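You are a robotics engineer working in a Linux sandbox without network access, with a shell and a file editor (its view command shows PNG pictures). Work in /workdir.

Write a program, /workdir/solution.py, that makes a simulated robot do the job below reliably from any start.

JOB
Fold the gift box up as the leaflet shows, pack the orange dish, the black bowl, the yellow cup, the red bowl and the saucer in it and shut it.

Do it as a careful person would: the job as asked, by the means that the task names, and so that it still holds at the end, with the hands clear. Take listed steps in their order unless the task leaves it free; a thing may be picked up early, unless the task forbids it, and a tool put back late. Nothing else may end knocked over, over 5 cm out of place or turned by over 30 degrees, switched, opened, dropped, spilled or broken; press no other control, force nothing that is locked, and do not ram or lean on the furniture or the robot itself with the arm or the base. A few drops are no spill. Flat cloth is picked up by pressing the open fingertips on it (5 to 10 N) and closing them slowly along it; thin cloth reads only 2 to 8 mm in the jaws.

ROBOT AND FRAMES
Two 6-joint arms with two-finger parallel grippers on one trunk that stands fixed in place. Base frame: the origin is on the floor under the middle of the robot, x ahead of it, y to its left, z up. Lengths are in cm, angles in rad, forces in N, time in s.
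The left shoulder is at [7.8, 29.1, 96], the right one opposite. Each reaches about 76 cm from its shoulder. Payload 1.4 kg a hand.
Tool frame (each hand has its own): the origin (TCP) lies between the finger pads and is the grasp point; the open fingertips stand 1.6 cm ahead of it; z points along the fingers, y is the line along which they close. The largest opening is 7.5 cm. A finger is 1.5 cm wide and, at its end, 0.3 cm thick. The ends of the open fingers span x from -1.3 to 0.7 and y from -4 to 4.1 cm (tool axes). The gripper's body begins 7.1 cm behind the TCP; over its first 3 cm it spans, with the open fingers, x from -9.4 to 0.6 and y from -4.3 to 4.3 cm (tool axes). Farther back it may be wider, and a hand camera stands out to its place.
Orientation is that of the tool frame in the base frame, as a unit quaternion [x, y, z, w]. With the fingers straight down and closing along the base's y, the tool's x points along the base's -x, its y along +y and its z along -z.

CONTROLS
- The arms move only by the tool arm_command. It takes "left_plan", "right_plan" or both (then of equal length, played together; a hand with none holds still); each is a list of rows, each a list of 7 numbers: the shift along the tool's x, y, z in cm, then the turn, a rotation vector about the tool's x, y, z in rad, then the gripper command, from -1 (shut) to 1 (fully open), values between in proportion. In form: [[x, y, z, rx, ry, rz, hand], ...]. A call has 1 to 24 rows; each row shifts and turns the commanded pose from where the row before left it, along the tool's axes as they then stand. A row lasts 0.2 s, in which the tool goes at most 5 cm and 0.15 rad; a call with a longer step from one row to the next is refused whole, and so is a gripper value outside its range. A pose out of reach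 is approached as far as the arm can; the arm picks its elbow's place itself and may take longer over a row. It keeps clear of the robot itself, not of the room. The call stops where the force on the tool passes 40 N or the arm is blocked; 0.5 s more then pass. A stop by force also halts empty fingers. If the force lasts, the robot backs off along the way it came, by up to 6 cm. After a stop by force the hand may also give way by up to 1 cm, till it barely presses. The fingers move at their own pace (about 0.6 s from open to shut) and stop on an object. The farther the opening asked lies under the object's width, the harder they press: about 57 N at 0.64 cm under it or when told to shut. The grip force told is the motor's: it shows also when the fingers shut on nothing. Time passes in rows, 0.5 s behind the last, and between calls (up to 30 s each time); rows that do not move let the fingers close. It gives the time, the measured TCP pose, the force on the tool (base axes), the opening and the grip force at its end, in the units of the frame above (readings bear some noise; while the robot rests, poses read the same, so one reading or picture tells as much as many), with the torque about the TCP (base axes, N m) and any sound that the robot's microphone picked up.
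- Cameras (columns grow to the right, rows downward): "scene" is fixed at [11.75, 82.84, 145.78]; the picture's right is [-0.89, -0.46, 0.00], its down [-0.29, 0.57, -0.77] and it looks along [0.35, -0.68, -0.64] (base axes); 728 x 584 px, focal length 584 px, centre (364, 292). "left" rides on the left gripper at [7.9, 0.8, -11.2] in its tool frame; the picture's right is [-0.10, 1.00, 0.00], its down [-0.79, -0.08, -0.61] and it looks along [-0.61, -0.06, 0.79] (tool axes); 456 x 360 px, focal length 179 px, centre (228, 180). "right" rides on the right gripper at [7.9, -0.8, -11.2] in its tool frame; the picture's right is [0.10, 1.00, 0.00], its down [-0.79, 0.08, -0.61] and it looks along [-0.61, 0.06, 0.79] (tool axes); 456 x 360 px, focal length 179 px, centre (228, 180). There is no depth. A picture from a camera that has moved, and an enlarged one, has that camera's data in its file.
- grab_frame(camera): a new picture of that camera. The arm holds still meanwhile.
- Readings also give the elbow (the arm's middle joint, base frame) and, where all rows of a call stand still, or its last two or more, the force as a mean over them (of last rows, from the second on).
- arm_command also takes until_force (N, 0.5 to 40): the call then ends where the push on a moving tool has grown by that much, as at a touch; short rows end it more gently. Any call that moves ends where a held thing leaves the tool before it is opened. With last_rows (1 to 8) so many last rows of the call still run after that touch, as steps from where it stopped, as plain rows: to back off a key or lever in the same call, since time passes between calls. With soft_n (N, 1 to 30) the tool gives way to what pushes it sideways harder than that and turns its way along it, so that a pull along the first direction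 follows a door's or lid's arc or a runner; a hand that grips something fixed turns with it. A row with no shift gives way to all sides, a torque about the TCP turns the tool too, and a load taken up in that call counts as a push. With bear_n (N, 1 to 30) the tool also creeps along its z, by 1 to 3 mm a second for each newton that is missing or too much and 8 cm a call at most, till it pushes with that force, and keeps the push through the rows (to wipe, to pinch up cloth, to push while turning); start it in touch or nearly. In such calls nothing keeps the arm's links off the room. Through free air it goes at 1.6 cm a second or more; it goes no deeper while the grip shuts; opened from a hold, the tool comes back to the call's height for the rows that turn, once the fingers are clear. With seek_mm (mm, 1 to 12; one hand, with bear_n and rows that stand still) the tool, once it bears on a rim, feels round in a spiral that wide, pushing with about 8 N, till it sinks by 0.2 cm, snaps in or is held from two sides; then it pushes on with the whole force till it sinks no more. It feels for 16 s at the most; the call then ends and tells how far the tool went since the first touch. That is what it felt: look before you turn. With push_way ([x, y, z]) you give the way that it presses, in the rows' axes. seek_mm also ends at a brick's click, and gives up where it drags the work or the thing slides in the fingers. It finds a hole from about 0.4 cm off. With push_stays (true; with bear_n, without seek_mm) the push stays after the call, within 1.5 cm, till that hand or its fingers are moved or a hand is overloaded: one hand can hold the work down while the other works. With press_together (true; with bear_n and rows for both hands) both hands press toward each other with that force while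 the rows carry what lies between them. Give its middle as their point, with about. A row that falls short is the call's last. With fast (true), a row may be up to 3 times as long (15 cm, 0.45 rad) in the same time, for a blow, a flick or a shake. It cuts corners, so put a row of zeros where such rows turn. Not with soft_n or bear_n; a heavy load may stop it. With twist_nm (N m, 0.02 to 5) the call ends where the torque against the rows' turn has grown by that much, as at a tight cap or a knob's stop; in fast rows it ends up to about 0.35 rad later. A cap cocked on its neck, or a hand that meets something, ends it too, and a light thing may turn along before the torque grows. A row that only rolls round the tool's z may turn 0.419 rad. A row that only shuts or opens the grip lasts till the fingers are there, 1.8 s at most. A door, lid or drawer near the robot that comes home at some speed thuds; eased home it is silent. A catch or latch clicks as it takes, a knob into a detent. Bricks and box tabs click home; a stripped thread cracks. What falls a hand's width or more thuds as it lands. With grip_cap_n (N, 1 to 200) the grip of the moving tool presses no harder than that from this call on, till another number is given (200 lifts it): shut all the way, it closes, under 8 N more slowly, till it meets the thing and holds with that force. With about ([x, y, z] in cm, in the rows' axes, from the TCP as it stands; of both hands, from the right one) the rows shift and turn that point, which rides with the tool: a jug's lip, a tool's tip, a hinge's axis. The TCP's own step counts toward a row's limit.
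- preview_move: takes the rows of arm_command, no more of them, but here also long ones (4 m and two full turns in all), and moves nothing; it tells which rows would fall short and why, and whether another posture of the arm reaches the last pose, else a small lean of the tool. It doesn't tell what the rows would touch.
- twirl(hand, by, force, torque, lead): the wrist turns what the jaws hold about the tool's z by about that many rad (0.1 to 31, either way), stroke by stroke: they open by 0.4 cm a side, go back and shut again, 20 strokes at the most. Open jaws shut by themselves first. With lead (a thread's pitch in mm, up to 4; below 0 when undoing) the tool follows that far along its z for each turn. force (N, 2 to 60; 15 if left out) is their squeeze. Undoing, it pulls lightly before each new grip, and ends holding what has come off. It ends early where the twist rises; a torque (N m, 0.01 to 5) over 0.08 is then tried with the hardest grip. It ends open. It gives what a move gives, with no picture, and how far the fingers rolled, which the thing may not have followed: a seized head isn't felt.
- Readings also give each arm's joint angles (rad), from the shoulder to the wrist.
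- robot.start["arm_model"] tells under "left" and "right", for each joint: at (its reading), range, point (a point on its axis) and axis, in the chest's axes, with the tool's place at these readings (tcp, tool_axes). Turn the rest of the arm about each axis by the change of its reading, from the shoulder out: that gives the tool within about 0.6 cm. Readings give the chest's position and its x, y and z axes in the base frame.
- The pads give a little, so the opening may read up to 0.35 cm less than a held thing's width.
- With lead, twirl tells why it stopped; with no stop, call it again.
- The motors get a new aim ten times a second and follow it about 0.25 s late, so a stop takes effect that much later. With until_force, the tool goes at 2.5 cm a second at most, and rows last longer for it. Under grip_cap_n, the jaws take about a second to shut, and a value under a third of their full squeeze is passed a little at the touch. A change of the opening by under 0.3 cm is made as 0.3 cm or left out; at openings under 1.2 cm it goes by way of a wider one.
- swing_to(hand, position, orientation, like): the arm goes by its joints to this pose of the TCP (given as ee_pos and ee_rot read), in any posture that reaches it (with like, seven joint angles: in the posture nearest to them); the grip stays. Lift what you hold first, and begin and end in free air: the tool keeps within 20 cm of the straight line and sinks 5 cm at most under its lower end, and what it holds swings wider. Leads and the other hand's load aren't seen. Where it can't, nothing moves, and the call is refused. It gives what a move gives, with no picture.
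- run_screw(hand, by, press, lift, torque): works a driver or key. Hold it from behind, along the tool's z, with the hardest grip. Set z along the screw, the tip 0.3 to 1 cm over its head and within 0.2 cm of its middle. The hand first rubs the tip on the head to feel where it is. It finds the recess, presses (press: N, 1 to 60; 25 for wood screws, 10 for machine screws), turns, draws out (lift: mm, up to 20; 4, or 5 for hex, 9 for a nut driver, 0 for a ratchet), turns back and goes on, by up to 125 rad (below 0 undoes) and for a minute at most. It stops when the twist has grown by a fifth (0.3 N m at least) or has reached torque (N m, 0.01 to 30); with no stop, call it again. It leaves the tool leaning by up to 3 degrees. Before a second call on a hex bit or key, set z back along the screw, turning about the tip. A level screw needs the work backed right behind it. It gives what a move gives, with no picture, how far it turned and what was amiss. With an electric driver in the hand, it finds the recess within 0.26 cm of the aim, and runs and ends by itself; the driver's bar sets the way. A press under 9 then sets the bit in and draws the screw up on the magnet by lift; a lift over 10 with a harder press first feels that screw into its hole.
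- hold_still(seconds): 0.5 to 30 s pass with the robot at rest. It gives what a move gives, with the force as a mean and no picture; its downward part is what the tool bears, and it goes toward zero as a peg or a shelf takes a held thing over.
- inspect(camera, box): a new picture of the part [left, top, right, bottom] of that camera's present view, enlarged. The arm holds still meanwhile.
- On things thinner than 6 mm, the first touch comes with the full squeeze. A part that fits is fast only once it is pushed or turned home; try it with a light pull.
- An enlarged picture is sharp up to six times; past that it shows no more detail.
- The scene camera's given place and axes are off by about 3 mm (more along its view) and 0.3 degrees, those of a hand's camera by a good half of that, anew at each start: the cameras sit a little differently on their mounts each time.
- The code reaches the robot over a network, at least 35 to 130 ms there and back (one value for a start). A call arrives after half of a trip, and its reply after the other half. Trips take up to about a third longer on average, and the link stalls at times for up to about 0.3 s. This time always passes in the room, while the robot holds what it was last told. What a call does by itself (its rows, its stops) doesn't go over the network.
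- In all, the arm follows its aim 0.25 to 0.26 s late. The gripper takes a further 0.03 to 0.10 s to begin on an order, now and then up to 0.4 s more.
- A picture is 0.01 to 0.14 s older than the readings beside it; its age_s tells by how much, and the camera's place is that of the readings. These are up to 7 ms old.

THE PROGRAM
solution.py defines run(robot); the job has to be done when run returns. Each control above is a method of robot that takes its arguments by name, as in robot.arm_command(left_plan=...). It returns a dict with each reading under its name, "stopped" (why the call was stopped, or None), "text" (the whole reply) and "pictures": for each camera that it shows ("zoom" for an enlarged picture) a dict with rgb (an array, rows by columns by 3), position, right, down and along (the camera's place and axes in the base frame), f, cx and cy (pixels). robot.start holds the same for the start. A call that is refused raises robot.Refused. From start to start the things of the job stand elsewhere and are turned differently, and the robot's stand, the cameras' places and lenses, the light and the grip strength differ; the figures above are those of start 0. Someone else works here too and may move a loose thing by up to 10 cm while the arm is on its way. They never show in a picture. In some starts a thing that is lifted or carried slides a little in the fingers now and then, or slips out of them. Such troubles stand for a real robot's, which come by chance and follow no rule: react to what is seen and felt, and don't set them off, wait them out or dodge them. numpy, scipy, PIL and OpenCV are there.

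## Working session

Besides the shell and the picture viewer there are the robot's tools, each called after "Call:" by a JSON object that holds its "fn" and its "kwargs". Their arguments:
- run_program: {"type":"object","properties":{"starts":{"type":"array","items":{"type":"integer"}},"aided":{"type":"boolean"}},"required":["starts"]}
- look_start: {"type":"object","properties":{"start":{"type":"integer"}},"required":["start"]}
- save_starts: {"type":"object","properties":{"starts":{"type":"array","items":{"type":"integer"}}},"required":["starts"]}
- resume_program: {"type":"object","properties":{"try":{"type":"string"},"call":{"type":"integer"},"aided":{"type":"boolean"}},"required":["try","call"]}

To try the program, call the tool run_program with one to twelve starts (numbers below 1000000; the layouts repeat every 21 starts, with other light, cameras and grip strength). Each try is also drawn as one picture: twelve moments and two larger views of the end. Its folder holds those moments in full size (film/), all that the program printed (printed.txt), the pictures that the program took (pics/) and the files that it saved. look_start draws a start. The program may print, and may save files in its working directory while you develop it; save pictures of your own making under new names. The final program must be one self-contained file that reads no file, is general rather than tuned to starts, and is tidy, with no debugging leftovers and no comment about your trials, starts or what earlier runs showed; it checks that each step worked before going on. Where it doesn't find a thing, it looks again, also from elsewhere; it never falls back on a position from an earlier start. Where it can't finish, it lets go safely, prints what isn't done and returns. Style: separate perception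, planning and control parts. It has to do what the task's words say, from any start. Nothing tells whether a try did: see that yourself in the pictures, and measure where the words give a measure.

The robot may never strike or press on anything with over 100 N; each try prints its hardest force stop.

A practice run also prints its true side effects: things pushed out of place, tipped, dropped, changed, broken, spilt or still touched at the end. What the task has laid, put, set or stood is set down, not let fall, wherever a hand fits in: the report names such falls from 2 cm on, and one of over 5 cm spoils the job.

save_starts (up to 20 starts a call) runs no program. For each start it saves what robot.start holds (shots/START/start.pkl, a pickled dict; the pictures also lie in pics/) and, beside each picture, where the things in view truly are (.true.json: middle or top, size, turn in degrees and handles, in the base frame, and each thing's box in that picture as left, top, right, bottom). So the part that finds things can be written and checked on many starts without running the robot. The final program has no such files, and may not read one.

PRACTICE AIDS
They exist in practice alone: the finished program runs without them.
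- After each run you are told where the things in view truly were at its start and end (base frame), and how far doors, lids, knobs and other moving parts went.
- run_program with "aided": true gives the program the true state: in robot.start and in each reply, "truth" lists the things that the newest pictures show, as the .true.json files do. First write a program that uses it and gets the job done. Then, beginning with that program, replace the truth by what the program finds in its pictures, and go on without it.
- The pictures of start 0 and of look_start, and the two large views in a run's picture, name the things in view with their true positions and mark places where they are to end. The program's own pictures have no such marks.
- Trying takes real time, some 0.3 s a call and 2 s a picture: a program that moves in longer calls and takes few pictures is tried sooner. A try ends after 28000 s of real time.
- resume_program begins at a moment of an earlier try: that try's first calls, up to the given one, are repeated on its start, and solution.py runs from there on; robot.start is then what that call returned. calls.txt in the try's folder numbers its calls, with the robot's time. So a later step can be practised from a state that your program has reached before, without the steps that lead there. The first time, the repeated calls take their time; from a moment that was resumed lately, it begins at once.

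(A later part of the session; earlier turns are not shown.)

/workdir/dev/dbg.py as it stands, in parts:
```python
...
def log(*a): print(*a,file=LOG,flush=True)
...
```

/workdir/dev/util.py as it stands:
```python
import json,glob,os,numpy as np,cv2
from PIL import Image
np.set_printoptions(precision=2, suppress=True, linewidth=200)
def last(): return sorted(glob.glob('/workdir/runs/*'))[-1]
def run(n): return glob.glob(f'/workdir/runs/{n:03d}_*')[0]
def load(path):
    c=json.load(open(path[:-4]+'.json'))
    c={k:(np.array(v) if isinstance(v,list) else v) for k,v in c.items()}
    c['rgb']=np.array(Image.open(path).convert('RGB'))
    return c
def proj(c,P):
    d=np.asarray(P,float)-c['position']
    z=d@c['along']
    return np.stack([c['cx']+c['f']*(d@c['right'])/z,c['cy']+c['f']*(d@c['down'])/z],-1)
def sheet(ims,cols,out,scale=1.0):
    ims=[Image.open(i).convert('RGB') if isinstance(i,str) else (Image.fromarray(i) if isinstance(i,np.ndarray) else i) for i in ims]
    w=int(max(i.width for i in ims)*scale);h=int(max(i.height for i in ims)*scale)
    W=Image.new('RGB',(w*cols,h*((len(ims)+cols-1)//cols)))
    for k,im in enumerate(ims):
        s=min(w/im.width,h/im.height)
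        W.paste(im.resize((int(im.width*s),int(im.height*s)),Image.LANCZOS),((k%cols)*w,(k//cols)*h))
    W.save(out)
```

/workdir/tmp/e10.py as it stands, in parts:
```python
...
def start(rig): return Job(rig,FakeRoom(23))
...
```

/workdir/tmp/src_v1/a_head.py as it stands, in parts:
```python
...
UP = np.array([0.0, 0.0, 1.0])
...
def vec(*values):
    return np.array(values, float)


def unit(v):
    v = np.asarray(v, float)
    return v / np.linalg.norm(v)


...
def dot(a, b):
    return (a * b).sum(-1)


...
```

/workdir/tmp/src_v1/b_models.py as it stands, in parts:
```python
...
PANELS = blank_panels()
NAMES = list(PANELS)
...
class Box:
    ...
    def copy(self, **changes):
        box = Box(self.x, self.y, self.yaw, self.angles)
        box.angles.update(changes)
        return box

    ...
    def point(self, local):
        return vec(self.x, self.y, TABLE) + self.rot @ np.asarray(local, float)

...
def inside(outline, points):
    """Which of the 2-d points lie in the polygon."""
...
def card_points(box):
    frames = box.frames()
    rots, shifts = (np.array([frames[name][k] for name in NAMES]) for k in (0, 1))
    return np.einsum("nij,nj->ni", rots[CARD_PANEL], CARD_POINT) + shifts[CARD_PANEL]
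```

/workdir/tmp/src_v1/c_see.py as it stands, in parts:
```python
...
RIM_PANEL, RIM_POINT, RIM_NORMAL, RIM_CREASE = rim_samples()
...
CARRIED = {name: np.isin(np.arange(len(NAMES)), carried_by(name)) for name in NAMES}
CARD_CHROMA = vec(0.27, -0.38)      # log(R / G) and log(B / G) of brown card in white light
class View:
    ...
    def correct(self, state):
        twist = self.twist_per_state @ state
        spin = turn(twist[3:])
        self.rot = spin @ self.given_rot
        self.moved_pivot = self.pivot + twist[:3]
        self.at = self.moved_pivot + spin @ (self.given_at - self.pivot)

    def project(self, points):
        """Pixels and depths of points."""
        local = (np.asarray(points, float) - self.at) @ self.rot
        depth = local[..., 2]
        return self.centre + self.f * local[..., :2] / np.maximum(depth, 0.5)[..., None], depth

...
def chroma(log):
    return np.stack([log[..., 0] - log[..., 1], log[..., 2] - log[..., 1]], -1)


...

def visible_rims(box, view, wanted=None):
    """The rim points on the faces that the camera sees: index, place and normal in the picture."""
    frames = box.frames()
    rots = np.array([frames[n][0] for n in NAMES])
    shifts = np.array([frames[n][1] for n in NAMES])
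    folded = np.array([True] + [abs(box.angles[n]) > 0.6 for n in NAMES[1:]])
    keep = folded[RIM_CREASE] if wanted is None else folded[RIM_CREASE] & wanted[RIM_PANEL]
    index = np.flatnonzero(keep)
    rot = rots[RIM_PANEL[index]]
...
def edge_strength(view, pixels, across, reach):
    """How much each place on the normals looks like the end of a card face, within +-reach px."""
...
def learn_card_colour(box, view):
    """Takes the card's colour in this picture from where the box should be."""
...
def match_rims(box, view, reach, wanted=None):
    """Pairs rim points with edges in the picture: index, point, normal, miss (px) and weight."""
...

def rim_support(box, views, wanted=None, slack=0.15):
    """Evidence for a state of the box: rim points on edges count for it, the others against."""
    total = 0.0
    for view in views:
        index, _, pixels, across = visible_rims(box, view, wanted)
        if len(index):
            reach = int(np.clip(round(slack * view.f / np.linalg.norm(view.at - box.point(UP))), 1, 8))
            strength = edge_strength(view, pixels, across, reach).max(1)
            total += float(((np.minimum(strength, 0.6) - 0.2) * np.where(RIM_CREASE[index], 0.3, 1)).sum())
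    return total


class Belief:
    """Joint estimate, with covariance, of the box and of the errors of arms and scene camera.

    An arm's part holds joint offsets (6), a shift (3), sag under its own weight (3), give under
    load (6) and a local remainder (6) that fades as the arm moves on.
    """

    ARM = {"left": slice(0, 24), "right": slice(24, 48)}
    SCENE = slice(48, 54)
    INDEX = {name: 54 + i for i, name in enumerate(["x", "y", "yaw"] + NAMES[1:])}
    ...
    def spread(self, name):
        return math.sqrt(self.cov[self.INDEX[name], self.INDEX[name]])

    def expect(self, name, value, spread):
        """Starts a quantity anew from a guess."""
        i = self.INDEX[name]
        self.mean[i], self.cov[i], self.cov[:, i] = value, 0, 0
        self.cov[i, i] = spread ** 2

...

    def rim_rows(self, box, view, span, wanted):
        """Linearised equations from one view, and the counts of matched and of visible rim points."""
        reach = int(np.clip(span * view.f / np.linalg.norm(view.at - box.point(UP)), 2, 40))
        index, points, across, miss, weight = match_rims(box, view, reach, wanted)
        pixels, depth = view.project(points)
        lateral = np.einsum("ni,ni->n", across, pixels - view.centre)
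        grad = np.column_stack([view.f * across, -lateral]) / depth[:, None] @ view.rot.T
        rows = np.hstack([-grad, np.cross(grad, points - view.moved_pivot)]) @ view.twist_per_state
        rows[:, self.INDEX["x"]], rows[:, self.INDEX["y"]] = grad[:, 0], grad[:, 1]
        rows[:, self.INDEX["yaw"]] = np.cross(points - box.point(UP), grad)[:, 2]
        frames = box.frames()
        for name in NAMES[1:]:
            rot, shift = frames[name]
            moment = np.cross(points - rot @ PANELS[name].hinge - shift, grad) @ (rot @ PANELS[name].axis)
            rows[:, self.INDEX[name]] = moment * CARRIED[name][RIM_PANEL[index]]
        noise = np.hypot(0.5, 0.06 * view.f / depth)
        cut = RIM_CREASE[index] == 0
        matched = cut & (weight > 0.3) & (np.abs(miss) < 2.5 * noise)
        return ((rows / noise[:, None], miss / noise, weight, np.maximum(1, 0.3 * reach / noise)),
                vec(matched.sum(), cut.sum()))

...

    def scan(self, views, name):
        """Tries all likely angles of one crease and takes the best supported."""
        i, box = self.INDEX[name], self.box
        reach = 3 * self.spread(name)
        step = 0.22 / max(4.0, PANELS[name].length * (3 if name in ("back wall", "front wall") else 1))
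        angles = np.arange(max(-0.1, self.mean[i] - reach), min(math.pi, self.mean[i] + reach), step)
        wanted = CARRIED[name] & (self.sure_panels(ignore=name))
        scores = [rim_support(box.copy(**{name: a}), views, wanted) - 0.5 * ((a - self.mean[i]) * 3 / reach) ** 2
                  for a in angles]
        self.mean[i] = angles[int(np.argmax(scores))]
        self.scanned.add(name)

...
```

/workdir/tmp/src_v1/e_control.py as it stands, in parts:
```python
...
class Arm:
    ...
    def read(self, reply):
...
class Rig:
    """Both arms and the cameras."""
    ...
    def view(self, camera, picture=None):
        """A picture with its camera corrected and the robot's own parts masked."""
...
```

Call:
{"fn": "run_program", "kwargs": {"starts": [10,2], "aided": true}}

```text
start 10: the program ran to its end; ended at 45 s after 23 calls; force stops 0; side effects: market is still touched; picture: runs/030_start10/film.png
truly, at the start (base frame, cm): gift box middle [40.1, -16.2, 74.1], turned 5.0 degrees; orange dish middle [41.8, -42.2, 74.9], turned -41.0 degrees; gift box inside top [40.1, -16.0, 74.3], turned 5.0 degrees; black bowl middle [30.1, -39.9, 75.0], turned -173.0 degrees; yellow cup middle [54.6, -53.0, 75.1], turned 9.0 degrees; red bowl middle [59.4, 13.5, 75.0], turned -95.0 degrees; saucer middle [48.7, 35.3, 74.8], turned -85.0 degrees; gift box lid flap middle [37.4, 15.9, 74.1], turned to 0.0 degrees (shut 90.0, open 0.0); gift box left front ear middle [30.4, -28.3, 74.1], turned to -0.0 degrees (shut 90.0, open 0.0); gift box left lid wing middle [28.6, 5.2, 74.1], turned to 0.0 degrees (shut 90.0, open 0.0); gift box lid middle [38.3, 5.7, 74.1], turned to 0.0 degrees (shut 90.0, open 0.0); gift box inner wall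 middle [41.5, -33.1, 74.1], turned to -0.0 degrees (shut 90.0, open 0.0); gift box right lid wing middle [47.9, 6.8, 74.1], turned to 0.0 degrees (shut 90.0, open 0.0); gift box wall top middle [41.3, -30.3, 74.1], turned to -0.0 degrees (shut 90.0, open 0.0); gift box front wall middle [41.0, -27.4, 74.1], turned to -0.0 degrees (shut 90.0, open 0.0)
truly, at the end (base frame, cm): gift box middle [38.2, -16.8, 74.1], turned 5.0 degrees; orange dish middle [41.8, -42.2, 74.9], turned -41.0 degrees; gift box inside top [38.2, -16.6, 74.3], turned 5.0 degrees; black bowl middle [30.1, -39.9, 75.0], turned -173.0 degrees; yellow cup middle [54.6, -53.0, 75.1], turned 9.0 degrees; red bowl middle [59.4, 13.5, 75.0], turned -95.0 degrees; saucer middle [48.7, 35.3, 74.8], turned -85.0 degrees; gift box right side middle [48.9, -15.8, 74.2], turned to 0.2 degrees (shut 90.0, open 0.0); gift box right back ear middle [47.9, -4.7, 74.2], turned to 0.2 degrees (shut 90.0, open 0.0); gift box back wall middle [37.2, -5.6, 74.1], turned to 0.0 degrees (shut 90.0, open 0.0); gift box right lid wing middle [45.9, 6.2, 74.2], turned to 0.1 degrees (shut 90.0, open 0.0); gift box lid middle [36.2, 5.0, 74.2], turned to -0.0 degrees (shut 90.0, open 0.0); gift box right front ear middle [49.9, -27.0, 74.2], turned to 0.0 degrees (shut 90.0, open 0.0); gift box front wall middle [39.2, -28.0, 74.2], turned to 0.0 degrees (shut 90.0, open 0.0); gift box wall top middle [39.5, -30.9, 74.2], turned to -0.0 degrees (shut 90.0, open 0.0); gift box left side middle [27.5, -17.8, 74.2], turned to 0.4 degrees (shut 90.0, open 0.0)
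truly, parts that move: gift box lid flap turns from 90 (shut) to 0 (open) degrees: 0 at the start, 0 to 0 on the way, 0 at the end; gift box left front ear turns from 90 (shut) to 0 (open) degrees: -0 at the start, -0 to 0.5 on the way, 0.5 at the end; gift box left lid wing turns from 90 (shut) to 0 (open) degrees: 0 at the start, 0 to 0 on the way, 0 at the end; gift box lid turns from 90 (shut) to 0 (open) degrees: 0 at the start, 0 to 0 on the way, -0 at the end; gift box inner wall turns from 90 (shut) to 0 (open) degrees: -0 at the start, -0 to -0 on the way, -0 at the end; gift box right lid wing turns from 90 (shut) to 0 (open) degrees: 0 at the start, 0 to 0.1 on the way, 0.1 at the end; gift box wall top turns from 90 (shut) to 0 (open) degrees: -0 at the start, -0 to -0 on the way, -0 at the end; gift box front wall turns from 90 (shut) to 0 (open) degrees: -0 at the start, -0 to 0.1 on the way, 0 at the end

start 2: the program ran to its end; ended at 123 s after 90 calls; force stops 2, the hardest at 40 N; side effects: market is still touched; picture: runs/030_start2/film.png
truly, at the start (base frame, cm): gift box middle [39.8, -2.5, 74.1], turned -11.0 degrees; orange dish middle [46.9, -36.1, 74.9], turned -170.0 degrees; gift box inside top [39.8, -2.3, 74.3], turned -11.0 degrees; black bowl middle [63.8, -36.8, 75.0], turned 124.0 degrees; yellow cup middle [27.1, -25.5, 75.1], turned 179.0 degrees; red bowl middle [28.5, 29.6, 75.0], turned -149.0 degrees; saucer middle [35.8, 41.3, 74.8], turned -178.0 degrees; gift box left front ear middle [27.2, -11.5, 74.1], turned to -0.0 degrees (shut 90.0, open 0.0); gift box wall top middle [37.1, -16.3, 74.1], turned to -0.0 degrees (shut 90.0, open 0.0); gift box inner wall middle [36.6, -19.1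, 74.1], turned to -0.0 degrees (shut 90.0, open 0.0); gift box front wall middle [37.7, -13.5, 74.1], turned to -0.0 degrees (shut 90.0, open 0.0); gift box left back ear middle [31.4, 10.6, 74.1], turned to 0.0 degrees (shut 90.0, open 0.0); gift box left side middle [29.3, -0.4, 74.1], turned to -0.0 degrees (shut 90.0, open 0.0); gift box back wall middle [42.0, 8.6, 74.1], turned to -0.0 degrees (shut 90.0, open 0.0); gift box left lid wing middle [34.6, 21.2, 74.1], turned to 0.0 degrees (shut 90.0, open 0.0); gift box right front ear middle [48.2, -15.5, 74.1], turned to -0.0 degrees (shut 90.0, open 0.0)
truly, at the end (base frame, cm): gift box middle [36.2, -0.1, 74.1], turned -7.0 degrees; orange dish middle [46.9, -36.1, 74.9], turned -170.0 degrees; gift box inside top [36.2, 0.1, 74.3], turned -7.0 degrees; black bowl middle [63.8, -36.8, 75.0], turned 124.0 degrees; yellow cup middle [27.1, -25.5, 75.1], turned 179.0 degrees; red bowl middle [28.3, 30.8, 75.0], turned -153.0 degrees; saucer middle [35.8, 41.3, 74.8], turned -178.0 degrees; gift box front wall middle [34.8, -11.2, 74.2], turned to 0.0 degrees (shut 90.0, open 0.0); gift box wall top middle [34.4, -14.1, 74.2], turned to 0.2 degrees (shut 90.0, open 0.0); gift box inner wall middle [34.1, -16.9, 74.2], turned to 0.0 degrees (shut 90.0, open 0.0); gift box left front ear middle [24.2, -9.9, 74.2], turned to 0.2 degrees (shut 90.0, open 0.0); gift box left side middle [25.6, 1.3, 74.2], turned to 0.1 degrees (shut 90.0, open 0.0); gift box right front ear middle [45.4, -12.6, 74.2], turned to 0.2 degrees (shut 90.0, open 0.0); gift box right side middle [46.9, -1.5, 74.2], turned to 0.1 degrees (shut 90.0, open 0.0); gift box back wall middle [37.7, 11.0, 74.1], turned to -0.0 degrees (shut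 90.0, open 0.0); gift box left back ear middle [27.0, 12.3, 74.2], turned to -0.0 degrees (shut 90.0, open 0.0)
truly, parts that move: gift box left front ear turns from 90 (shut) to 0 (open) degrees: -0 at the start, -0 to 0.2 on the way, 0.2 at the end; gift box wall top turns from 90 (shut) to 0 (open) degrees: -0 at the start, -0 to 0.2 on the way, 0.2 at the end; gift box inner wall turns from 90 (shut) to 0 (open) degrees: -0 at the start, -0 to -0 on the way, 0 at the end; gift box front wall turns from 90 (shut) to 0 (open) degrees: -0 at the start, -0 to 0.1 on the way, 0 at the end; gift box left back ear turns from 90 (shut) to 0 (open) degrees: 0 at the start, 0 to 0 on the way, -0 at the end; gift box left side turns from 90 (shut) to 0 (open) degrees: -0 at the start, -0.1 to 0.4 on the way, 0.1 at the end; gift box back wall turns from 90 (shut) to 0 (open) degrees: -0 at the start, -0.1 to -0 on the way, -0 at the end; gift box left lid wing turns from 90 (shut) to 0 (open) degrees: 0 at the start, 0 to 0 on the way, 0 at the end
```

```bash
cd /workdir; for d in $(ls -d runs/* | sort -V | tail -2); do echo $d; grep -v ' at \[' $d/log.txt | cut -c1-170; done
```

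```text
runs/030_start2
0 t0 look sh0.97 box 39.9,-2.6,-11/39.8,-2.5,-11 
 choose Push near side ('left', [-5.82, 1.0, 0.0, -0.35], ((np.float64(4.85), np.float64(-5.82)), array([ 0., 22.,  0.]), 120)) 1.7s
3 t11 look sh0.98 box 39.9,-2.6,-11/39.8,-2.5,-11 
9 t21 look sh0.97 box 39.9,-2.6,-11/39.8,-2.5,-11 
13 TXT left hand out of reach, approached as far as the arm can: row 6 (row 6: the arm would meet the other arm; short by 0.7 cm and 0.017 rad)
14 TXT left hand out of reach, approached as far as the arm can: row 1 (row 1: the arm would meet the other arm; short by 0.6 cm and 0.0 rad)
   15 t27 aim 7 got 0/0 dep 0.0 lead 0.6 box [39.8, -2.5] -11.0 0 F [13.  0.  5.] [ -7.   0. -18.]
16 TXT left hand out of reach, approached as far as the arm can: row 2 (row 2: the arm would meet the other arm; short by 0.6 cm and 0.0 rad)
   17 t28 aim 14 got 0/0 dep 0.0 lead 1.9 box [39.8, -2.5] -11.0 0 F [12.  1.  7.] [ -7.   0. -18.]
18 TXT left hand out of reach, approached as far as the arm can: row 5 (row 5: the arm would meet the other arm; short by 0.7 cm and 0.0 rad)
   19 t30 aim 22 got 0/-0 dep 0.2 lead 3.8 box [39.8, -2.5] -11.0 0 F [10.  2. 12.] [ -7.   0. -18.]
20 TXT left hand out of reach, approached as far as the arm can: row 7 (row 7: the arm would meet the other arm; short by 0.7 cm and 0.0 rad)
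   21 t32 aim 29 got 0/0 dep 0.3 lead 6.2 box [39.8, -2.5] -11.0 0 F [ 8.  3. 21.] [ -7.   0. -18.]
22 TXT left hand out of reach, approached as far as the arm can: row 11 (row 11: the arm would meet the other arm; short by 0.5 cm and 0.0 rad)
   23 t35 aim 36 got 0/-0 dep 0.4 lead 9.2 box [39.8, -2.5] -11.0 0 F [ 5.  5. 35.] [ -7.   0. -18.]
24 TXT left hand out of reach, approached as far as the arm can: row 15 (row 15: the arm would meet the other arm; short by 0.8 cm and 0.0 rad)
   25 t39 aim 36 got 0/-0 dep 0.5 lead 12.1 box [39.8, -2.5] -11.0 0 F [ 2.  6. 51.] [ -7.   0. -18.]
26 STOP stopped in row 4 (left hand): the force on the tool passed its limit at 40 
26 TXT left hand out of reach, approached as far as the arm can: row 3 (row 3: the arm would meet the robot's body; short by 1.6 cm and 0.017 rad)
   27 t40 aim 36 got 3/0 dep 0.0 lead 15.0 box [39.8, -2.5] -11.0 0 F [ 0.  0. -1.] [-0.  0.  0.]
28 TXT left hand out of reach, approached as far as the arm can: row 6 (row 6: the arm would meet the other arm; short by 0.9 cm and 0.0 rad)
   30 t43 aim 36 got 40/0 dep 0.9 lead 14.7 box [39.9, -2.5] -11.0 0 F [-8. 11. 55.] [1. 1. 3.]
31 TXT left hand out of reach, approached as far as the arm can: row 2 (row 2: the arm would meet the robot's body; short by 2.5 cm and 0.035 rad)
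   32 t45 aim 36 got 0/0 dep 0.0 lead 17.9 box [39.7, -2.4] -11.0 0 F [ 6. 15. 34.] [ 4. -1.  6.]
33 TXT left hand out of reach, approached as far as the arm can: row 1 (row 1: the arm would meet the robot's body; short by 4.6 cm and 0.052 rad)
34 t46 look sh0.97 box 39.1,-2.2,-11/39.2,-2.2,-12 
35 TXT left hand out of reach, approached as far as the arm can: row 2 (row 2: the arm would meet the robot's body; short by 2.0 cm and 0.052 rad)
38 TXT right hand out of reach, approached as far as the arm can: row 1 (row 1: joint 4 at its end (1 is at the shoulder); short by 2.1 cm and 0.087 rad)
   40 t55 aim 7 got 38/0 dep 1.9 lead -1.7 box [38.3, -0.9] -6.0 0 F [-8. 17. 17.] [14. -0. 17.]
   42 t59 aim 14 got 45/0 dep 1.9 lead -3.5 box [37.4, -0.9] -7.0 0 F [-6. 17. 13.] [15. -0. 16.]
43 STOP stopped in row 3 (right hand): the force on the tool passed its limit at 40
   44 t60 aim 21 got 78/0 dep 1.9 lead -6.6 box [37.2, -1.0] -5.0 0 F [-10.   4.  11.] [-0.  0.  0.]
   46 t64 aim 29 got 178/0 dep 1.9 lead -15.0 box [36.7, -0.6] -7.0 0 F [-5.  1.  6.] [-1.  0. -1.]
47 TXT left hand out of reach, approached as far as the arm can: row 1 (row 1: the arm would meet the other arm; short by 1.1 cm and 0.035 rad)
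   48 t65 aim 36 got 159/0 dep 1.9 lead -21.9 box [36.7, -0.6] -7.0 0 F [-23.  -3.  20.] [-1.  0. -1.]
49 TXT left hand out of reach, approached as far as the arm can: row 1 (row 1: the arm would meet the other arm; short by 4.1 cm and 0.052 rad)
49 TXT right hand out of reach, approached as far as the arm can: row 1 (row 1: the arm would meet the other arm; short by 0.7 cm and 0.017 rad)
50 TXT left hand out of reach, approached as far as the arm can: row 10 (row 10: the arm would meet the robot's body; short by 0.7 cm and 0.0 rad)
   51 t69 aim 36 got 150/0 dep 1.9 lead -28.3 box [36.7, -0.6] -7.0 0 F [-33.  -7.  17.] [-0.  0. -1.]
52 TXT left hand out of reach, approached as far as the arm can: row 2 (row 2: the arm would meet the other arm; short by 0.9 cm and 0.017 rad)
53 TXT left hand out of reach, approached as far as the arm can: row 10 (row 10: the arm would meet the robot's body; short by 0.8 cm and 0.0 rad)
   54 t73 aim 36 got 146/0 dep 1.9 lead -34.5 box [36.7, -0.6] -6.0 0 F [-52. -12.  31.] [-1.  0. -1.]
55 TXT left hand out of reach, approached as far as the arm can: row 2 (row 2: the arm would meet the other arm; short by 2.9 cm and 0.035 rad)
56 TXT left hand out of reach, approached as far as the arm can: row 8 (row 8: the arm would meet the robot's body; short by 0.5 cm and 0.0 rad)
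57 TXT left hand out of reach, approached as far as the arm can: row 1 (row 1: the arm would meet the robot's body; short by 1.0 cm and 0.035 rad)
   58 t77 aim 36 got 136/0 dep 1.9 lead -40.1 box [36.7, -0.5] -7.0 0 F [-72. -17.  52.] [-0. -0. -1.]
59 TXT left hand out of reach, approached as far as the arm can: row 2 (row 2: the arm would meet the other arm; short by 1.8 cm and 0.017 rad)
60 TXT left hand out of reach, approached as far as the arm can: row 9 (row 9: the arm would meet the robot's body; short by 0.6 cm and 0.0 rad)
61 TXT left hand out of reach, approached as far as the arm can: row 1 (row 1: the arm would meet the robot's body; short by 0.9 cm and 0.0 rad)
   62 t82 aim 36 got 98/0 dep 1.9 lead -43.6 box [36.5, -0.3] -7.0 0 F [-90. -22.  75.] [ 2. -1. -0.]
63 TXT left hand out of reach, approached as far as the arm can: row 3 (row 3: the arm would meet the other arm; short by 4.0 cm and 0.017 rad)
65 t85 NOFIT sh0.47 box 39.1,-2.2,-11/37.1,-0.5,-6 ns 108±12/0
   CHEAT ['near side'] True
66 TXT left hand out of reach, approached as far as the arm can: row 7 (row 7: the arm would meet the robot's body; short by 1.1 cm and 0.035 rad)
   71 t98 aim 9 got 99/0 dep 0.0 lead -8.0 box [36.6, -0.3] -7.0 0 F [ 24.  -3. -25.] [-3.  0. -2.]
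   74 t105 aim 18 got 167/0 dep 2.0 lead -16.1 box [36.6, -0.3] -7.0 0 F [  7.   1. -25.] [-3.  0. -2.]
75 TXT left hand out of reach, approached as far as the arm can: row 22 (row 22: the arm would meet the robot's body; short by 0.7 cm and 0.017 rad)
76 TXT left hand out of reach, approached as far as the arm can: row 1 (row 1: the arm would meet the robot's body; short by 0.6 cm and 0.017 rad)
   77 t111 aim 27 got 189/0 dep 0.6 lead -28.9 box [36.5, -0.3] -7.0 0 F [-11.   1. -36.] [-3.  0. -2.]
78 TXT left hand out of reach, approached as far as the arm can: row 4 (row 4: the arm would meet the robot's body; short by 0.6 cm and 0.035 rad)
79 TXT left hand out of reach, approached as far as the arm can: row 7 (row 7: the arm would meet the robot's body; short by 0.7 cm and 0.017 rad)
   81 t116 aim 36 got 158/0 dep 0.0 lead -39.8 box [36.5, -0.3] -7.0 0 F [ -43.  -32. -138.] [-2. -0. -1.]
82 TXT left hand out of reach, approached as far as the arm can: row 1 (row 1: the arm would meet the robot's body; short by 3.1 cm and 0.105 rad)
83 TXT left hand out of reach, approached as far as the arm can: row 2 (row 2: the arm would meet the robot's body; short by 0.7 cm and 0.017 rad)
84 TXT left hand out of reach, approached as far as the arm can: row 1 (row 1: the arm would meet the robot's body; short by 0.7 cm and 0.017 rad)
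   85 t119 aim 36 got 155/0 dep 0.0 lead -50.4 box [36.5, -0.2] -7.0 0 F [ -68.  -48. -152.] [-2. -0. -1.]
86 TXT left hand out of reach, approached as far as the arm can: row 1 (row 1: the arm would meet the robot's body; short by 2.5 cm and 0.07 rad)
87 TXT left hand out of reach, approached as far as the arm can: row 1 (row 1: the arm would meet the robot's body; short by 0.7 cm and 0.017 rad)
88 TXT left hand out of reach, approached as far as the arm can: row 1 (row 1: the arm would meet the robot's body; short by 0.8 cm and 0.017 rad)
89 TXT left hand out of reach, approached as far as the arm can: row 1 (row 1: the arm would meet the robot's body; short by 0.7 cm and 0.017 rad)
   90 t123 aim 36 got 143/0 dep 0.0 lead -60.0 box [36.2, -0.1] -7.0 0 F [ -68.  -90. -202.] [-0. -0. -0.]
 side',65)
    ~~~~^^^^^^^^^^^^^^^^^^^^^
  File "solution.py", line 1649, in fold
    if job.box.fold(n)<RAD(9): job.push_once(op,h,style,RAD(36))
                               ~~~~~~~~~~~~~^^^^^^^^^^^^^^^^^^^^
  File "solution.py", line 1464, in push_once
    self.push_against(hand, path, 4, dwell=2 if aim == peak else 0)
    ~~~~~~~~~~~~~~~~~^^^^^^^^^^^^^^^^^^^^^^^^^^^^^^^^^^^^^^^^^^^^^^
  File "solution.py", line 1447, in push_against
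    return self.rig.move({hand: path, OTHER[hand]: counter}, speed, **options)
           ~~~~~~~~~~~~~^^^^^^^^^^^^^^^^^^^^^^^^^^^^^^^^^^^^^^^^^^^^^^^^^^^^^^
  File "solution.py", line 1622, in move
    r=_move(self,goals,speed,free,**k)
  File "solution.py", line 1316, in move
    aims = arm.aims(path, speed * 0.2, min(0.13, speed * 0.025))
  File "solution.py", line 1240, in aims
    q_next, lag_next = self.joints_for(goal, q)
                       ~~~~~~~~~~~~~~~^^^^^^^^^
  File "solution.py", line 1221, in joints_for
    raise Failed(f"the {self.hand} hand can't reach {np.round(goal.point)}")
sol.Failed: the left hand can't reach [-8. -1. 39.]

runs/030_start10
0 t0 look sh0.87 box 40.0,-16.0,5/40.1,-16.2,5 
 choose Push near side ('left', [0.0, 1.0, 0.7, -0.35], ((np.float64(4.85), np.float64(0.0)), array([16., 16.,  0.]), 240)) 1.5s
3 t8 look sh0.97 box 40.0,-16.0,5/40.1,-16.2,5 
8 t17 NOFIT sh0.24 box 40.0,-16.0,5/40.1,-16.2,5 
   CHEAT [] False
   14 t25 aim 7 got 167/0 dep 1.0 lead -11.5 box [39.1, -16.6] 5.0 0 F [-4.  6.  6.] [ -5.  -1. -13.]
15 TXT left hand out of reach, approached as far as the arm can: row 22 (row 22: the arm would meet the robot's body; short by 0.7 cm and 0.017 rad)
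   16 t30 aim 14 got 179/0 dep 0.0 lead -26.2 box [38.9, -16.7] 5.0 0 F [ -4.  -5. -12.] [ -6.  -0. -16.]
17 TXT left hand out of reach, approached as far as the arm can: row 20 (row 20: the arm would meet the robot's body; short by 0.7 cm and 0.017 rad)
18 TXT left hand out of reach, approached as far as the arm can: row 1 (row 1: the arm would meet the robot's body; short by 0.7 cm and 0.017 rad)
   19 t36 aim 22 got 174/0 dep 0.0 lead -39.8 box [38.5, -16.9] 5.0 0 F [-29. -10. -11.] [ -6.  -0. -14.]
21 TXT left hand out of reach, approached as far as the arm can: row 12 (row 12: the arm would meet the robot's body; short by 0.5 cm and 0.017 rad)
22 TXT left hand out of reach, approached as far as the arm can: row 1 (row 1: the arm would meet the robot's body; short by 0.7 cm and 0.017 rad)
   23 t45 aim 29 got 157/0 dep 0.0 lead -51.2 box [38.2, -16.8] 5.0 0 F [-50. -31. -25.] [ -5.  -0. -14.]
de',65)
    ~~~~^^^^^^^^^^^^^^^^^^^^^
  File "solution.py", line 1649, in fold
    if job.box.fold(n)<RAD(9): job.push_once(op,h,style,RAD(36))
                               ~~~~~~~~~~~~~^^^^^^^^^^^^^^^^^^^^
  File "solution.py", line 1464, in push_once
    self.push_against(hand, path, 4, dwell=2 if aim == peak else 0)
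    ~~~~~~~~~~~~~~~~~^^^^^^^^^^^^^^^^^^^^^^^^^^^^^^^^^^^^^^^^^^^^^^
  File "solution.py", line 1447, in push_against
    return self.rig.move({hand: path, OTHER[hand]: counter}, speed, **options)
           ~~~~~~~~~~~~~^^^^^^^^^^^^^^^^^^^^^^^^^^^^^^^^^^^^^^^^^^^^^^^^^^^^^^
  File "solution.py", line 1622, in move
    r=_move(self,goals,speed,free,**k)
  File "solution.py", line 1316, in move
    aims = arm.aims(path, speed * 0.2, min(0.13, speed * 0.025))
  File "solution.py", line 1240, in aims
    q_next, lag_next = self.joints_for(goal, q)
                       ~~~~~~~~~~~~~~~^^^^^^^^^
  File "solution.py", line 1221, in joints_for
    raise Failed(f"the {self.hand} hand can't reach {np.round(goal.point)}")
sol.Failed: the left hand can't reach [ -2. -20.  38.]
```

```bash
cd /workdir; python3 - <<'E'
s=open('src/c_see.py').read()
s=s.replace('''class Belief:
    """Joint''','''def silhouette_points(box, view):
    """Points that should look like card (+1), and points of the table round it that shouldn't (-1)."""
    card = card_points(box)[::4]
    mask = np.zeros(view.hidden.shape, np.uint8)
    grid = np.array(list(itertools.product(np.arange(-19, 19.1, 1.5), np.arange(-25, 40, 1.5), [0])))
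    table = grid @ box.rot.T + box.point((0, 0, 0))
    table = table[cKDTree(card[:, :2]).query(table[:, :2])[0] < 5]
    free = np.ones(len(table), bool)
    for name, (rot, shift) in box.frames().items():
        eye, spot = (view.at - shift) @ rot, (table - shift) @ rot
        part = (spot[:, 2] / (spot[:, 2] - eye[2]))[:, None]
        free &= ~inside(PANELS[name].outline, (spot * (1 - part) + eye * part)[:, :2])
    return np.vstack([card, table[free]]), np.repeat([1.0, -1.0], [len(card), free.sum()])


def silhouette_scores(box, view, points, signs, likeness, changes):
    """How well the card's silhouette fits, for many twists of the camera with shifts of the box."""
    spins = Rotation.from_rotvec(changes[:, 3:6]).as_matrix()
    yaws = Rotation.from_rotvec(changes[:, 8:9] * UP).as_matrix()
    middle = box.point((0, 0, 0))
    centres = middle + changes[:, 6:9] * vec(1, 1, 0) - view.moved_pivot - changes[:, :3]
    moved = ((points - middle) @ yaws.swapaxes(1, 2) + centres[:, None]) @ spins + view.moved_pivot
    pixels, depth = view.project(moved)
    values = cv2.remap(likeness, *pixels.astype(np.float32).transpose(2, 0, 1), cv2.INTER_NEAREST) * (depth > 3)
    return (values * signs + 0.5 * (values == 0)).sum(1)


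class Belief:
    """Joint''').replace("    mask = np.zeros(view.hidden.shape, np.uint8)\n","")
a=s.index('    def rim_rows('); b=s.index('    def scan(')
s=s[:a]+'''    def search(self, view, seed=0):
        """Moves the estimate to where the card's silhouette fits the picture, however far that is."""
        view.correct(self.mean)
        box, generator = self.box, np.random.default_rng(seed)
        points, signs = silhouette_points(box, view)
        likeness = np.tanh(2 * np.log(rough_card_likeness(view.log) / 0.25 + 1e-3)) * (view.hidden == 0)
        rows = np.vstack([view.twist_per_state, np.eye(len(self.mean))[[self.INDEX[k] for k in ("x", "y", "yaw")]]])
        prior = rows @ self.cov @ rows.T + 1e-10 * np.eye(9)
        root, mean, cov = np.linalg.cholesky(prior), np.zeros(9), 2.5 * np.eye(9)
        for count in (1200, 500, 400, 300, 300, 300, 300):
            draws = generator.multivariate_normal(mean, cov, count)
            scores = silhouette_scores(box, view, points, signs, likeness.astype(np.float32), draws @ root.T)
            best = draws[np.argsort(dot(draws, draws) - scores)[:35]]
            mean, cov = best.mean(0), 1.2 * np.cov(best.T) + 0.1 * cov
        self.mean = self.mean + self.cov @ rows.T @ np.linalg.solve(prior, root @ mean)

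    def rim_rows(self, box, view, span, wanted):
        """Linearised equations from a view, and the counts of matched and of visible rim points."""
        reach = int(np.clip(span * view.f / np.linalg.norm(view.at - box.point(UP)), 2, 40))
        index, points, across, miss, weight = match_rims(box, view, reach, wanted)
        pixels, depth = view.project(points)
        lateral = dot(across, pixels - view.centre)
        grad = np.column_stack([view.f * across, -lateral]) / depth[:, None] @ view.rot.T
        rows = np.hstack([-grad, np.cross(grad, points - view.moved_pivot)]) @ view.twist_per_state
        rows[:, self.INDEX["x"]], rows[:, self.INDEX["y"]] = grad[:, 0], grad[:, 1]
        rows[:, self.INDEX["yaw"]] = np.cross(points - box.point(UP), grad)[:, 2]
        frames = box.frames()
        for name in NAMES[1:]:
            rot, shift = frames[name]
            moment = np.cross(points - rot @ PANELS[name].hinge - shift, grad) @ (rot @ PANELS[name].axis)
            rows[:, self.INDEX[name]] = moment * CARRIED[name][RIM_PANEL[index]]
        noise = np.hypot(0.5, 0.06 * view.f / depth)
        cut = RIM_CREASE[index] == 0
        matched = cut & (weight > 0.3) & (np.abs(miss) < 2.5 * noise)
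        return rows / noise[:, None], miss / noise, weight, np.maximum(1, 0.3 * reach / noise), matched.sum(), cut.sum()

    def fit(self, view, prior, span, wanted=None):
        """Draws the model onto the edges that lie within span cm of it."""
        precision = np.linalg.inv(self.cov)
        spans = [span]
        while spans[-1] > 0.26:
            spans.append(max(0.25, spans[-1] * 0.75))
        for span in [spans[0]] + spans + [0.25]:
            view.correct(self.mean)
            rows, miss, weight, width, matched, visible = self.rim_rows(self.box, view, span, wanted)
            step = np.zeros(len(prior))
            for _ in range(3):
                trust = 0.25 * weight * np.minimum(width, 3) / (width ** 2 + (miss - rows @ step) ** 2)
                normal = (rows.T * trust) @ rows + precision
                step = np.linalg.solve(normal, (rows.T * trust) @ miss + precision @ (prior - self.mean))
            self.mean = self.mean + step
        view.correct(self.mean)
        cov = np.linalg.inv(normal)
        return Fit(self.mean, (cov + cov.T) / 2, matched, visible, (self.mean - prior) @ precision @ (self.mean - prior))

'''+'''    def scan(self, view, name, known):
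        """Tries the angles of one crease and takes the best supported."""
        i, box = self.INDEX[name], self.box
        reach = 4 * self.spread(name)
        step = 0.22 / max(4.0, PANELS[name].length * (3 if name in ("back wall", "front wall") else 1))
        angles = np.arange(max(-0.1, self.mean[i] - reach), min(math.pi, self.mean[i] + reach), step)
        scores = [rim_support(box.copy(**{name: a}), view, CARRIED[name] & known)
                  - 0.5 * ((a - self.mean[i]) / self.spread(name)) ** 2 for a in angles]
        self.mean[i] = angles[int(np.argmax(scores))]

    def attempt(self, view, prior, span):
        """Fits the panels whose angles are known, then finds the others one by one."""
        unsure = [name for name in NAMES[1:] if self.spread(name) > 0.06]

        def known():
            return ~np.any([CARRIED[name] for name in unsure] + [np.zeros(len(NAMES), bool)], 0)

        view.correct(self.mean)
        learn_card_colour(self.box, view)
        fit = self.fit(view, prior, span, known())
        if not unsure:
            return fit
        while unsure:
            self.scan(view, unsure.pop(0), known())
        return self.fit(view, prior, 0.5)

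    def update(self, view, least_share=0.7):
        """Takes in a picture.  Where it doesn't show the box as believed, nothing changes."""
        prior, fits = self.mean.copy(), []
        for seed in range(4):
            self.mean = prior.copy()
            if seed:
                self.search(view, seed)
            fits.append(self.attempt(view, prior, (0.8, 0.8, 1.3, 0.5)[seed]))
            if fits[-1].share > 0.88 and fits[-1].surprise < 25 and (seed or fits[-1].matched > 120):
                break
        best = self.last_fit = max(fits, key=lambda fit: fit.merit)
        good = best.matched >= 30 and best.share >= least_share and best.surprise < 80
        self.mean, self.cov = (best.mean, best.cov) if good else (prior, self.cov)
        view.correct(self.mean)
        return good
'''
s=s.replace('''class Belief:
    """Joint''','''class Fit:
    """An estimate from one picture, with the rim points that agree and its distance from the prior."""

    def __init__(self, mean, cov, matched, visible, surprise):
        self.mean, self.cov, self.matched, self.surprise = mean, cov, matched, surprise
        self.share = matched / (visible + 3)
        self.merit = matched - 2 * (visible - matched) - surprise


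class Belief:
    """Joint''')
s=s.replace('''def visible_rims(''','''def rough_card_likeness(log):
    """The same for card under any light."""
    off = chroma(log) - CARD_CHROMA
    along, across = off @ unit(CARD_CHROMA), off @ unit((CARD_CHROMA[1], -CARD_CHROMA[0]))
    return np.exp(-0.5 * ((along / 0.2) ** 2 + (across / 0.11) ** 2))


def visible_rims(''',1)
a=s.index('def rim_support('); b=s.index('def silhouette_points')
s=s[:a]+'''def rim_support(box, view, wanted):
    """Evidence for a state of the box: rim points on edges count for it, the others against."""
    index, _, pixels, across = visible_rims(box, view, wanted)
    if len(index) == 0:
        return 0.0
    reach = int(np.clip(round(0.15 * view.f / np.linalg.norm(view.at - box.point(UP))), 1, 8))
    strength = edge_strength(view, pixels, across, reach).max(1)
    return float(((np.minimum(strength, 0.6) - 0.2) * np.where(RIM_CREASE[index], 0.3, 1)).sum())


'''+s[b:]
open('src/c_see.py','w').write(s)
E
cat > dev/lib.py <<'E'
import glob,json,pickle,sys,time
for f in sorted(glob.glob('/workdir/src/[a-y]_*.py')): exec(compile(open(f).read(),f,'exec'))
from PIL import Image
sys.path.insert(0,'/workdir/dev')
from util import sheet,last,run as rundir,load
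np.set_printoptions(precision=2, suppress=True, linewidth=200)
D=math.degrees
def overlay(box,view,z=1.5):
    im=cv2.resize(view.rgb,None,fx=z,fy=z,interpolation=cv2.INTER_CUBIC).copy()
    h=cv2.resize(view.hidden,None,fx=z,fy=z,interpolation=cv2.INTER_NEAREST)
    im[h>0]=im[h>0]*0.6+vec(0,0,70)
    index,points,across,miss,w=match_rims(box,view,3)
    for p,m,ww in zip(view.project(points)[0],miss,w):
        cv2.circle(im,tuple(((p+.5)*z*4).astype(int).tolist()),5,(0,255,0) if ww>.2 and abs(m)<1.5 else (255,0,0),-1,cv2.LINE_AA,2)
    return im
class R0:
    def __init__(s,n):
        s.start=pickle.load(open(f'/workdir/shots/{n}/start.pkl','rb'))
        s.truth={t['name']:t for c in('left','right','scene') for t in (lambda j:j if isinstance(j,list) else j['things'])(json.load(open(f'/workdir/shots/{n}/pics/000_{c}.true.json')))}
E
cat > tmp/t2.py <<'E'
exec(open('/workdir/dev/lib.py').read())
ims=[]
for n in range(int(sys.argv[1]),int(sys.argv[2])):
    r=R0(n); rig=Rig(r); B=rig.belief; t0=time.time()
    for k,v,s in(('x',43,9),('y',-5,10),('yaw',0,.35)): B.expect(k,v,s)
    o=''
    for c in('scene','left','right'):
        v=rig.view(c,r.start['pictures'][c]); ok=B.update(v); f=B.last_fit
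        o+=f" | {c[0]} {'ok' if ok else 'NO'} {f.share:.2f} n{f.matched} s{f.surprise:.0f}"
        if not ok and f.matched>15: ims.append(overlay(B.box,v))
    t=r.truth['gift box']; b=B.box
    print(n,o,f"err {b.x-t['centre'][0]:.1f} {b.y-t['centre'][1]:.1f} {D(b.yaw)-t['yaw']:.1f}",np.degrees(B.mean[3:6]).round(),np.degrees(B.mean[27:30]).round(),f'{time.time()-t0:.1f}s',flush=True)
if ims: sheet(ims[:12],4,f'/workdir/tmp/m{int(sys.argv[1])>0:d}.png',380/max(i.shape[1] for i in ims))
E
export OMP_NUM_THREADS=1 OPENBLAS_NUM_THREADS=1; python3 tmp/t2.py 0 20 > tmp/l0 2>&1 & python3 tmp/t2.py 20 40 > tmp/l1 2>&1; wait; cat tmp/l0 tmp/l1
```

```text
0  | s ok 0.98 n355 s2 | l ok 0.95 n260 s2 | r ok 0.90 n178 s2 err -0.2 0.3 -0.3 [1. 3. 1.] [1. 0. 3.] 0.5s
1  | s ok 0.98 n257 s2 | l ok 0.97 n259 s1 | r ok 0.91 n198 s1 err -0.1 -0.2 -0.2 [-0. -2.  1.] [0. 2. 0.] 0.7s
2  | s ok 0.90 n106 s1 | l ok 0.98 n311 s9 | r ok 0.98 n326 s2 err 0.4 -0.1 -0.1 [-0. -0.  8.] [-1.  3. -1.] 0.6s
3  | s ok 0.96 n300 s2 | l ok 0.94 n232 s3 | r ok 0.85 n235 s3 err 0.1 0.0 -0.7 [ 1. -1. -2.] [-2. -1.  2.] 1.1s
4  | s ok 0.99 n358 s2 | l ok 0.98 n158 s1 | r ok 0.92 n182 s1 err 0.2 -0.3 0.0 [ 1. -2. -0.] [-0. -2. -1.] 0.6s
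5  | s ok 0.85 n261 s4 | l ok 0.94 n240 s2 | r ok 0.97 n184 s1 err -0.1 -0.0 0.3 [2. 0. 1.] [0. 0. 0.] 0.7s
6  | s ok 0.97 n318 s1 | l ok 0.97 n251 s4 | r ok 0.87 n201 s5 err 0.1 -0.2 0.2 [ 2.  2. -3.] [ 1. -4. -2.] 0.9s
7  | s ok 0.97 n232 s1 | l ok 0.96 n241 s1 | r ok 0.95 n229 s4 err 0.1 0.3 -0.1 [-0.  0. -2.] [ 2. -3.  3.] 0.5s
8  | s ok 0.99 n357 s4 | l ok 0.94 n190 s1 | r ok 0.91 n180 s1 err 0.1 -0.1 0.2 [-1. -0. -2.] [ 1. -1. -1.] 0.3s
9  | s ok 0.96 n325 s2 | l ok 0.97 n265 s4 | r ok 0.98 n298 s6 err 0.2 -0.1 0.5 [ 3. -0.  2.] [-2.  3. -4.] 0.7s
10  | s ok 0.99 n358 s2 | l ok 0.97 n155 s6 | r ok 0.92 n203 s2 err -0.1 0.1 -0.2 [3. 2. 0.] [ 2. -0. -1.] 0.5s
11  | s ok 0.99 n358 s2 | l ok 0.97 n229 s2 | r ok 0.92 n168 s3 err -0.1 -0.2 -0.2 [-1. -2.  2.] [ 2. -2. -2.] 0.9s
12  | s ok 0.70 n183 s3 | l ok 0.96 n78 s3 | r ok 0.98 n201 s1 err 0.3 -0.1 0.2 [0. 1. 2.] [-2.  1. -1.] 1.3s
13  | s ok 0.98 n299 s2 | l ok 0.97 n266 s3 | r ok 0.96 n290 s0 err 0.1 0.1 0.1 [-2.  2.  2.] [0. 1. 0.] 0.4s
14  | s ok 0.98 n288 s3 | l ok 0.96 n239 s1 | r ok 0.98 n281 s1 err -0.1 -0.1 -0.4 [-0. -1. -0.] [0. 2. 2.] 0.4s
15  | s ok 0.97 n283 s1 | l ok 0.92 n247 s2 | r ok 0.84 n149 s1 err 0.0 -0.3 0.5 [1. 1. 0.] [-2. -1.  0.] 1.1s
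16  | s ok 0.98 n203 s4 | l ok 0.97 n298 s4 | r ok 0.94 n307 s7 err 0.1 -0.6 0.3 [3. 2. 0.] [-4.  1. -3.] 0.6s
17  | s ok 0.99 n358 s3 | l ok 0.97 n146 s2 | r ok 0.90 n215 s2 err 0.3 -0.2 -0.6 [1. 0. 2.] [ 1. -3. -0.] 0.6s
18  | s ok 0.99 n246 s3 | l ok 0.96 n277 s7 | r ok 0.96 n306 s1 err 0.0 -0.0 0.1 [-3.  3.  3.] [-1. -0. -1.] 0.3s
19  | s ok 0.98 n350 s3 | l ok 0.95 n219 s4 | r ok 0.89 n258 s2 err 0.1 0.1 0.4 [ 3. -1.  1.] [1. 1. 0.] 0.3s
20  | s ok 0.97 n268 s2 | l ok 0.93 n228 s3 | r ok 0.97 n273 s1 err 0.1 0.4 -0.2 [-3. -2.  1.] [ 1.  0. -1.] 0.5s
21  | s NO 0.22 n37 s7 | l ok 0.94 n225 s2 | r ok 0.87 n174 s2 err -0.2 0.0 -0.2 [0. 1. 1.] [1. 0. 3.] 2.1s
22  | s ok 0.99 n267 s2 | l ok 0.97 n272 s1 | r ok 0.93 n195 s1 err -0.0 -0.1 -0.6 [-1. -1.  0.] [1. 2. 1.] 0.4s
23  | s ok 0.99 n274 s1 | l ok 0.99 n303 s10 | r ok 0.92 n106 s1 err -0.2 -0.3 0.3 [ 0. -0.  8.] [-1.  2. -1.] 0.6s
24  | s ok 0.98 n260 s1 | l ok 0.95 n253 s3 | r ok 0.88 n199 s2 err -0.0 0.1 -0.3 [ 2.  1. -1.] [-2. -1.  1.] 0.8s
25  | s ok 0.95 n299 s1 | l ok 0.96 n297 s1 | r ok 0.94 n190 s1 err 0.3 -0.3 0.0 [ 1. -1. -1.] [-0. -2. -1.] 0.3s
26  | s ok 0.74 n163 s5 | l ok 0.97 n240 s3 | r ok 0.97 n196 s1 err 0.1 0.1 0.5 [2. 0. 2.] [ 0.  1. -0.] 0.8s
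27  | s ok 0.99 n354 s2 | l ok 0.98 n244 s5 | r ok 0.93 n186 s5 err 0.0 -0.2 0.3 [ 2.  2. -3.] [ 2. -4. -2.] 0.6s
28  | s ok 0.98 n316 s2 | l ok 0.97 n150 s2 | r ok 0.96 n281 s5 err -0.1 0.4 -0.1 [-1. -1. -3.] [ 2. -2.  3.] 0.4s
29  | s ok 0.98 n207 s4 | l ok 0.98 n299 s3 | r ok 0.97 n213 s1 err -0.3 0.2 0.3 [-1.  1. -2.] [ 1.  1. -0.] 0.6s
30  | s ok 0.98 n300 s1 | l ok 0.90 n131 s5 | r ok 0.93 n283 s7 err 0.3 -0.2 0.4 [ 3. -1.  2.] [-3.  3. -4.] 0.3s
31  | s ok 0.99 n336 s2 | l ok 0.97 n149 s8 | r ok 0.90 n310 s2 err -0.1 0.2 -0.2 [3. 2. 0.] [ 1.  1. -1.] 0.7s
32  | s ok 0.98 n330 s3 | l ok 0.96 n219 s2 | r ok 0.93 n293 s2 err -0.2 0.3 -0.3 [-0. -2.  2.] [ 2. -0. -1.] 0.7s
33  | s ok 0.86 n313 s3 | l ok 0.97 n86 s2 | r ok 0.97 n92 s0 err 0.1 0.2 0.4 [1. 2. 2.] [-1. -0. -1.] 1.5s
34  | s ok 0.94 n134 s1 | l ok 0.97 n292 s3 | r ok 0.96 n301 s1 err 0.2 0.1 -0.1 [-2.  2.  2.] [0. 2. 1.] 0.4s
35  | s ok 0.99 n263 s3 | l ok 0.96 n232 s1 | r ok 0.97 n285 s1 err -0.2 0.0 0.3 [ 0. -1. -0.] [0. 1. 3.] 0.4s
36  | s ok 0.95 n345 s1 | l ok 0.97 n187 s0 | r ok 0.92 n185 s1 err 0.3 0.1 0.5 [ 1. -1.  0.] [-2. -1.  0.] 0.3s
37  | s ok 0.98 n193 s1 | l ok 0.95 n295 s4 | r ok 0.98 n336 s7 err 0.0 -0.3 0.5 [3. 3. 0.] [-4.  1. -3.] 0.5s
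38  | s ok 0.99 n359 s3 | l ok 0.96 n262 s2 | r ok 0.96 n223 s3 err 0.1 -0.1 -0.6 [1. 1. 2.] [ 1. -2. -0.] 0.5s
39  | s ok 0.94 n281 s4 | l ok 0.94 n263 s6 | r ok 0.90 n173 s1 err 0.2 0.3 0.3 [-3.  3.  3.] [-1. -1. -1.] 0.5s
```

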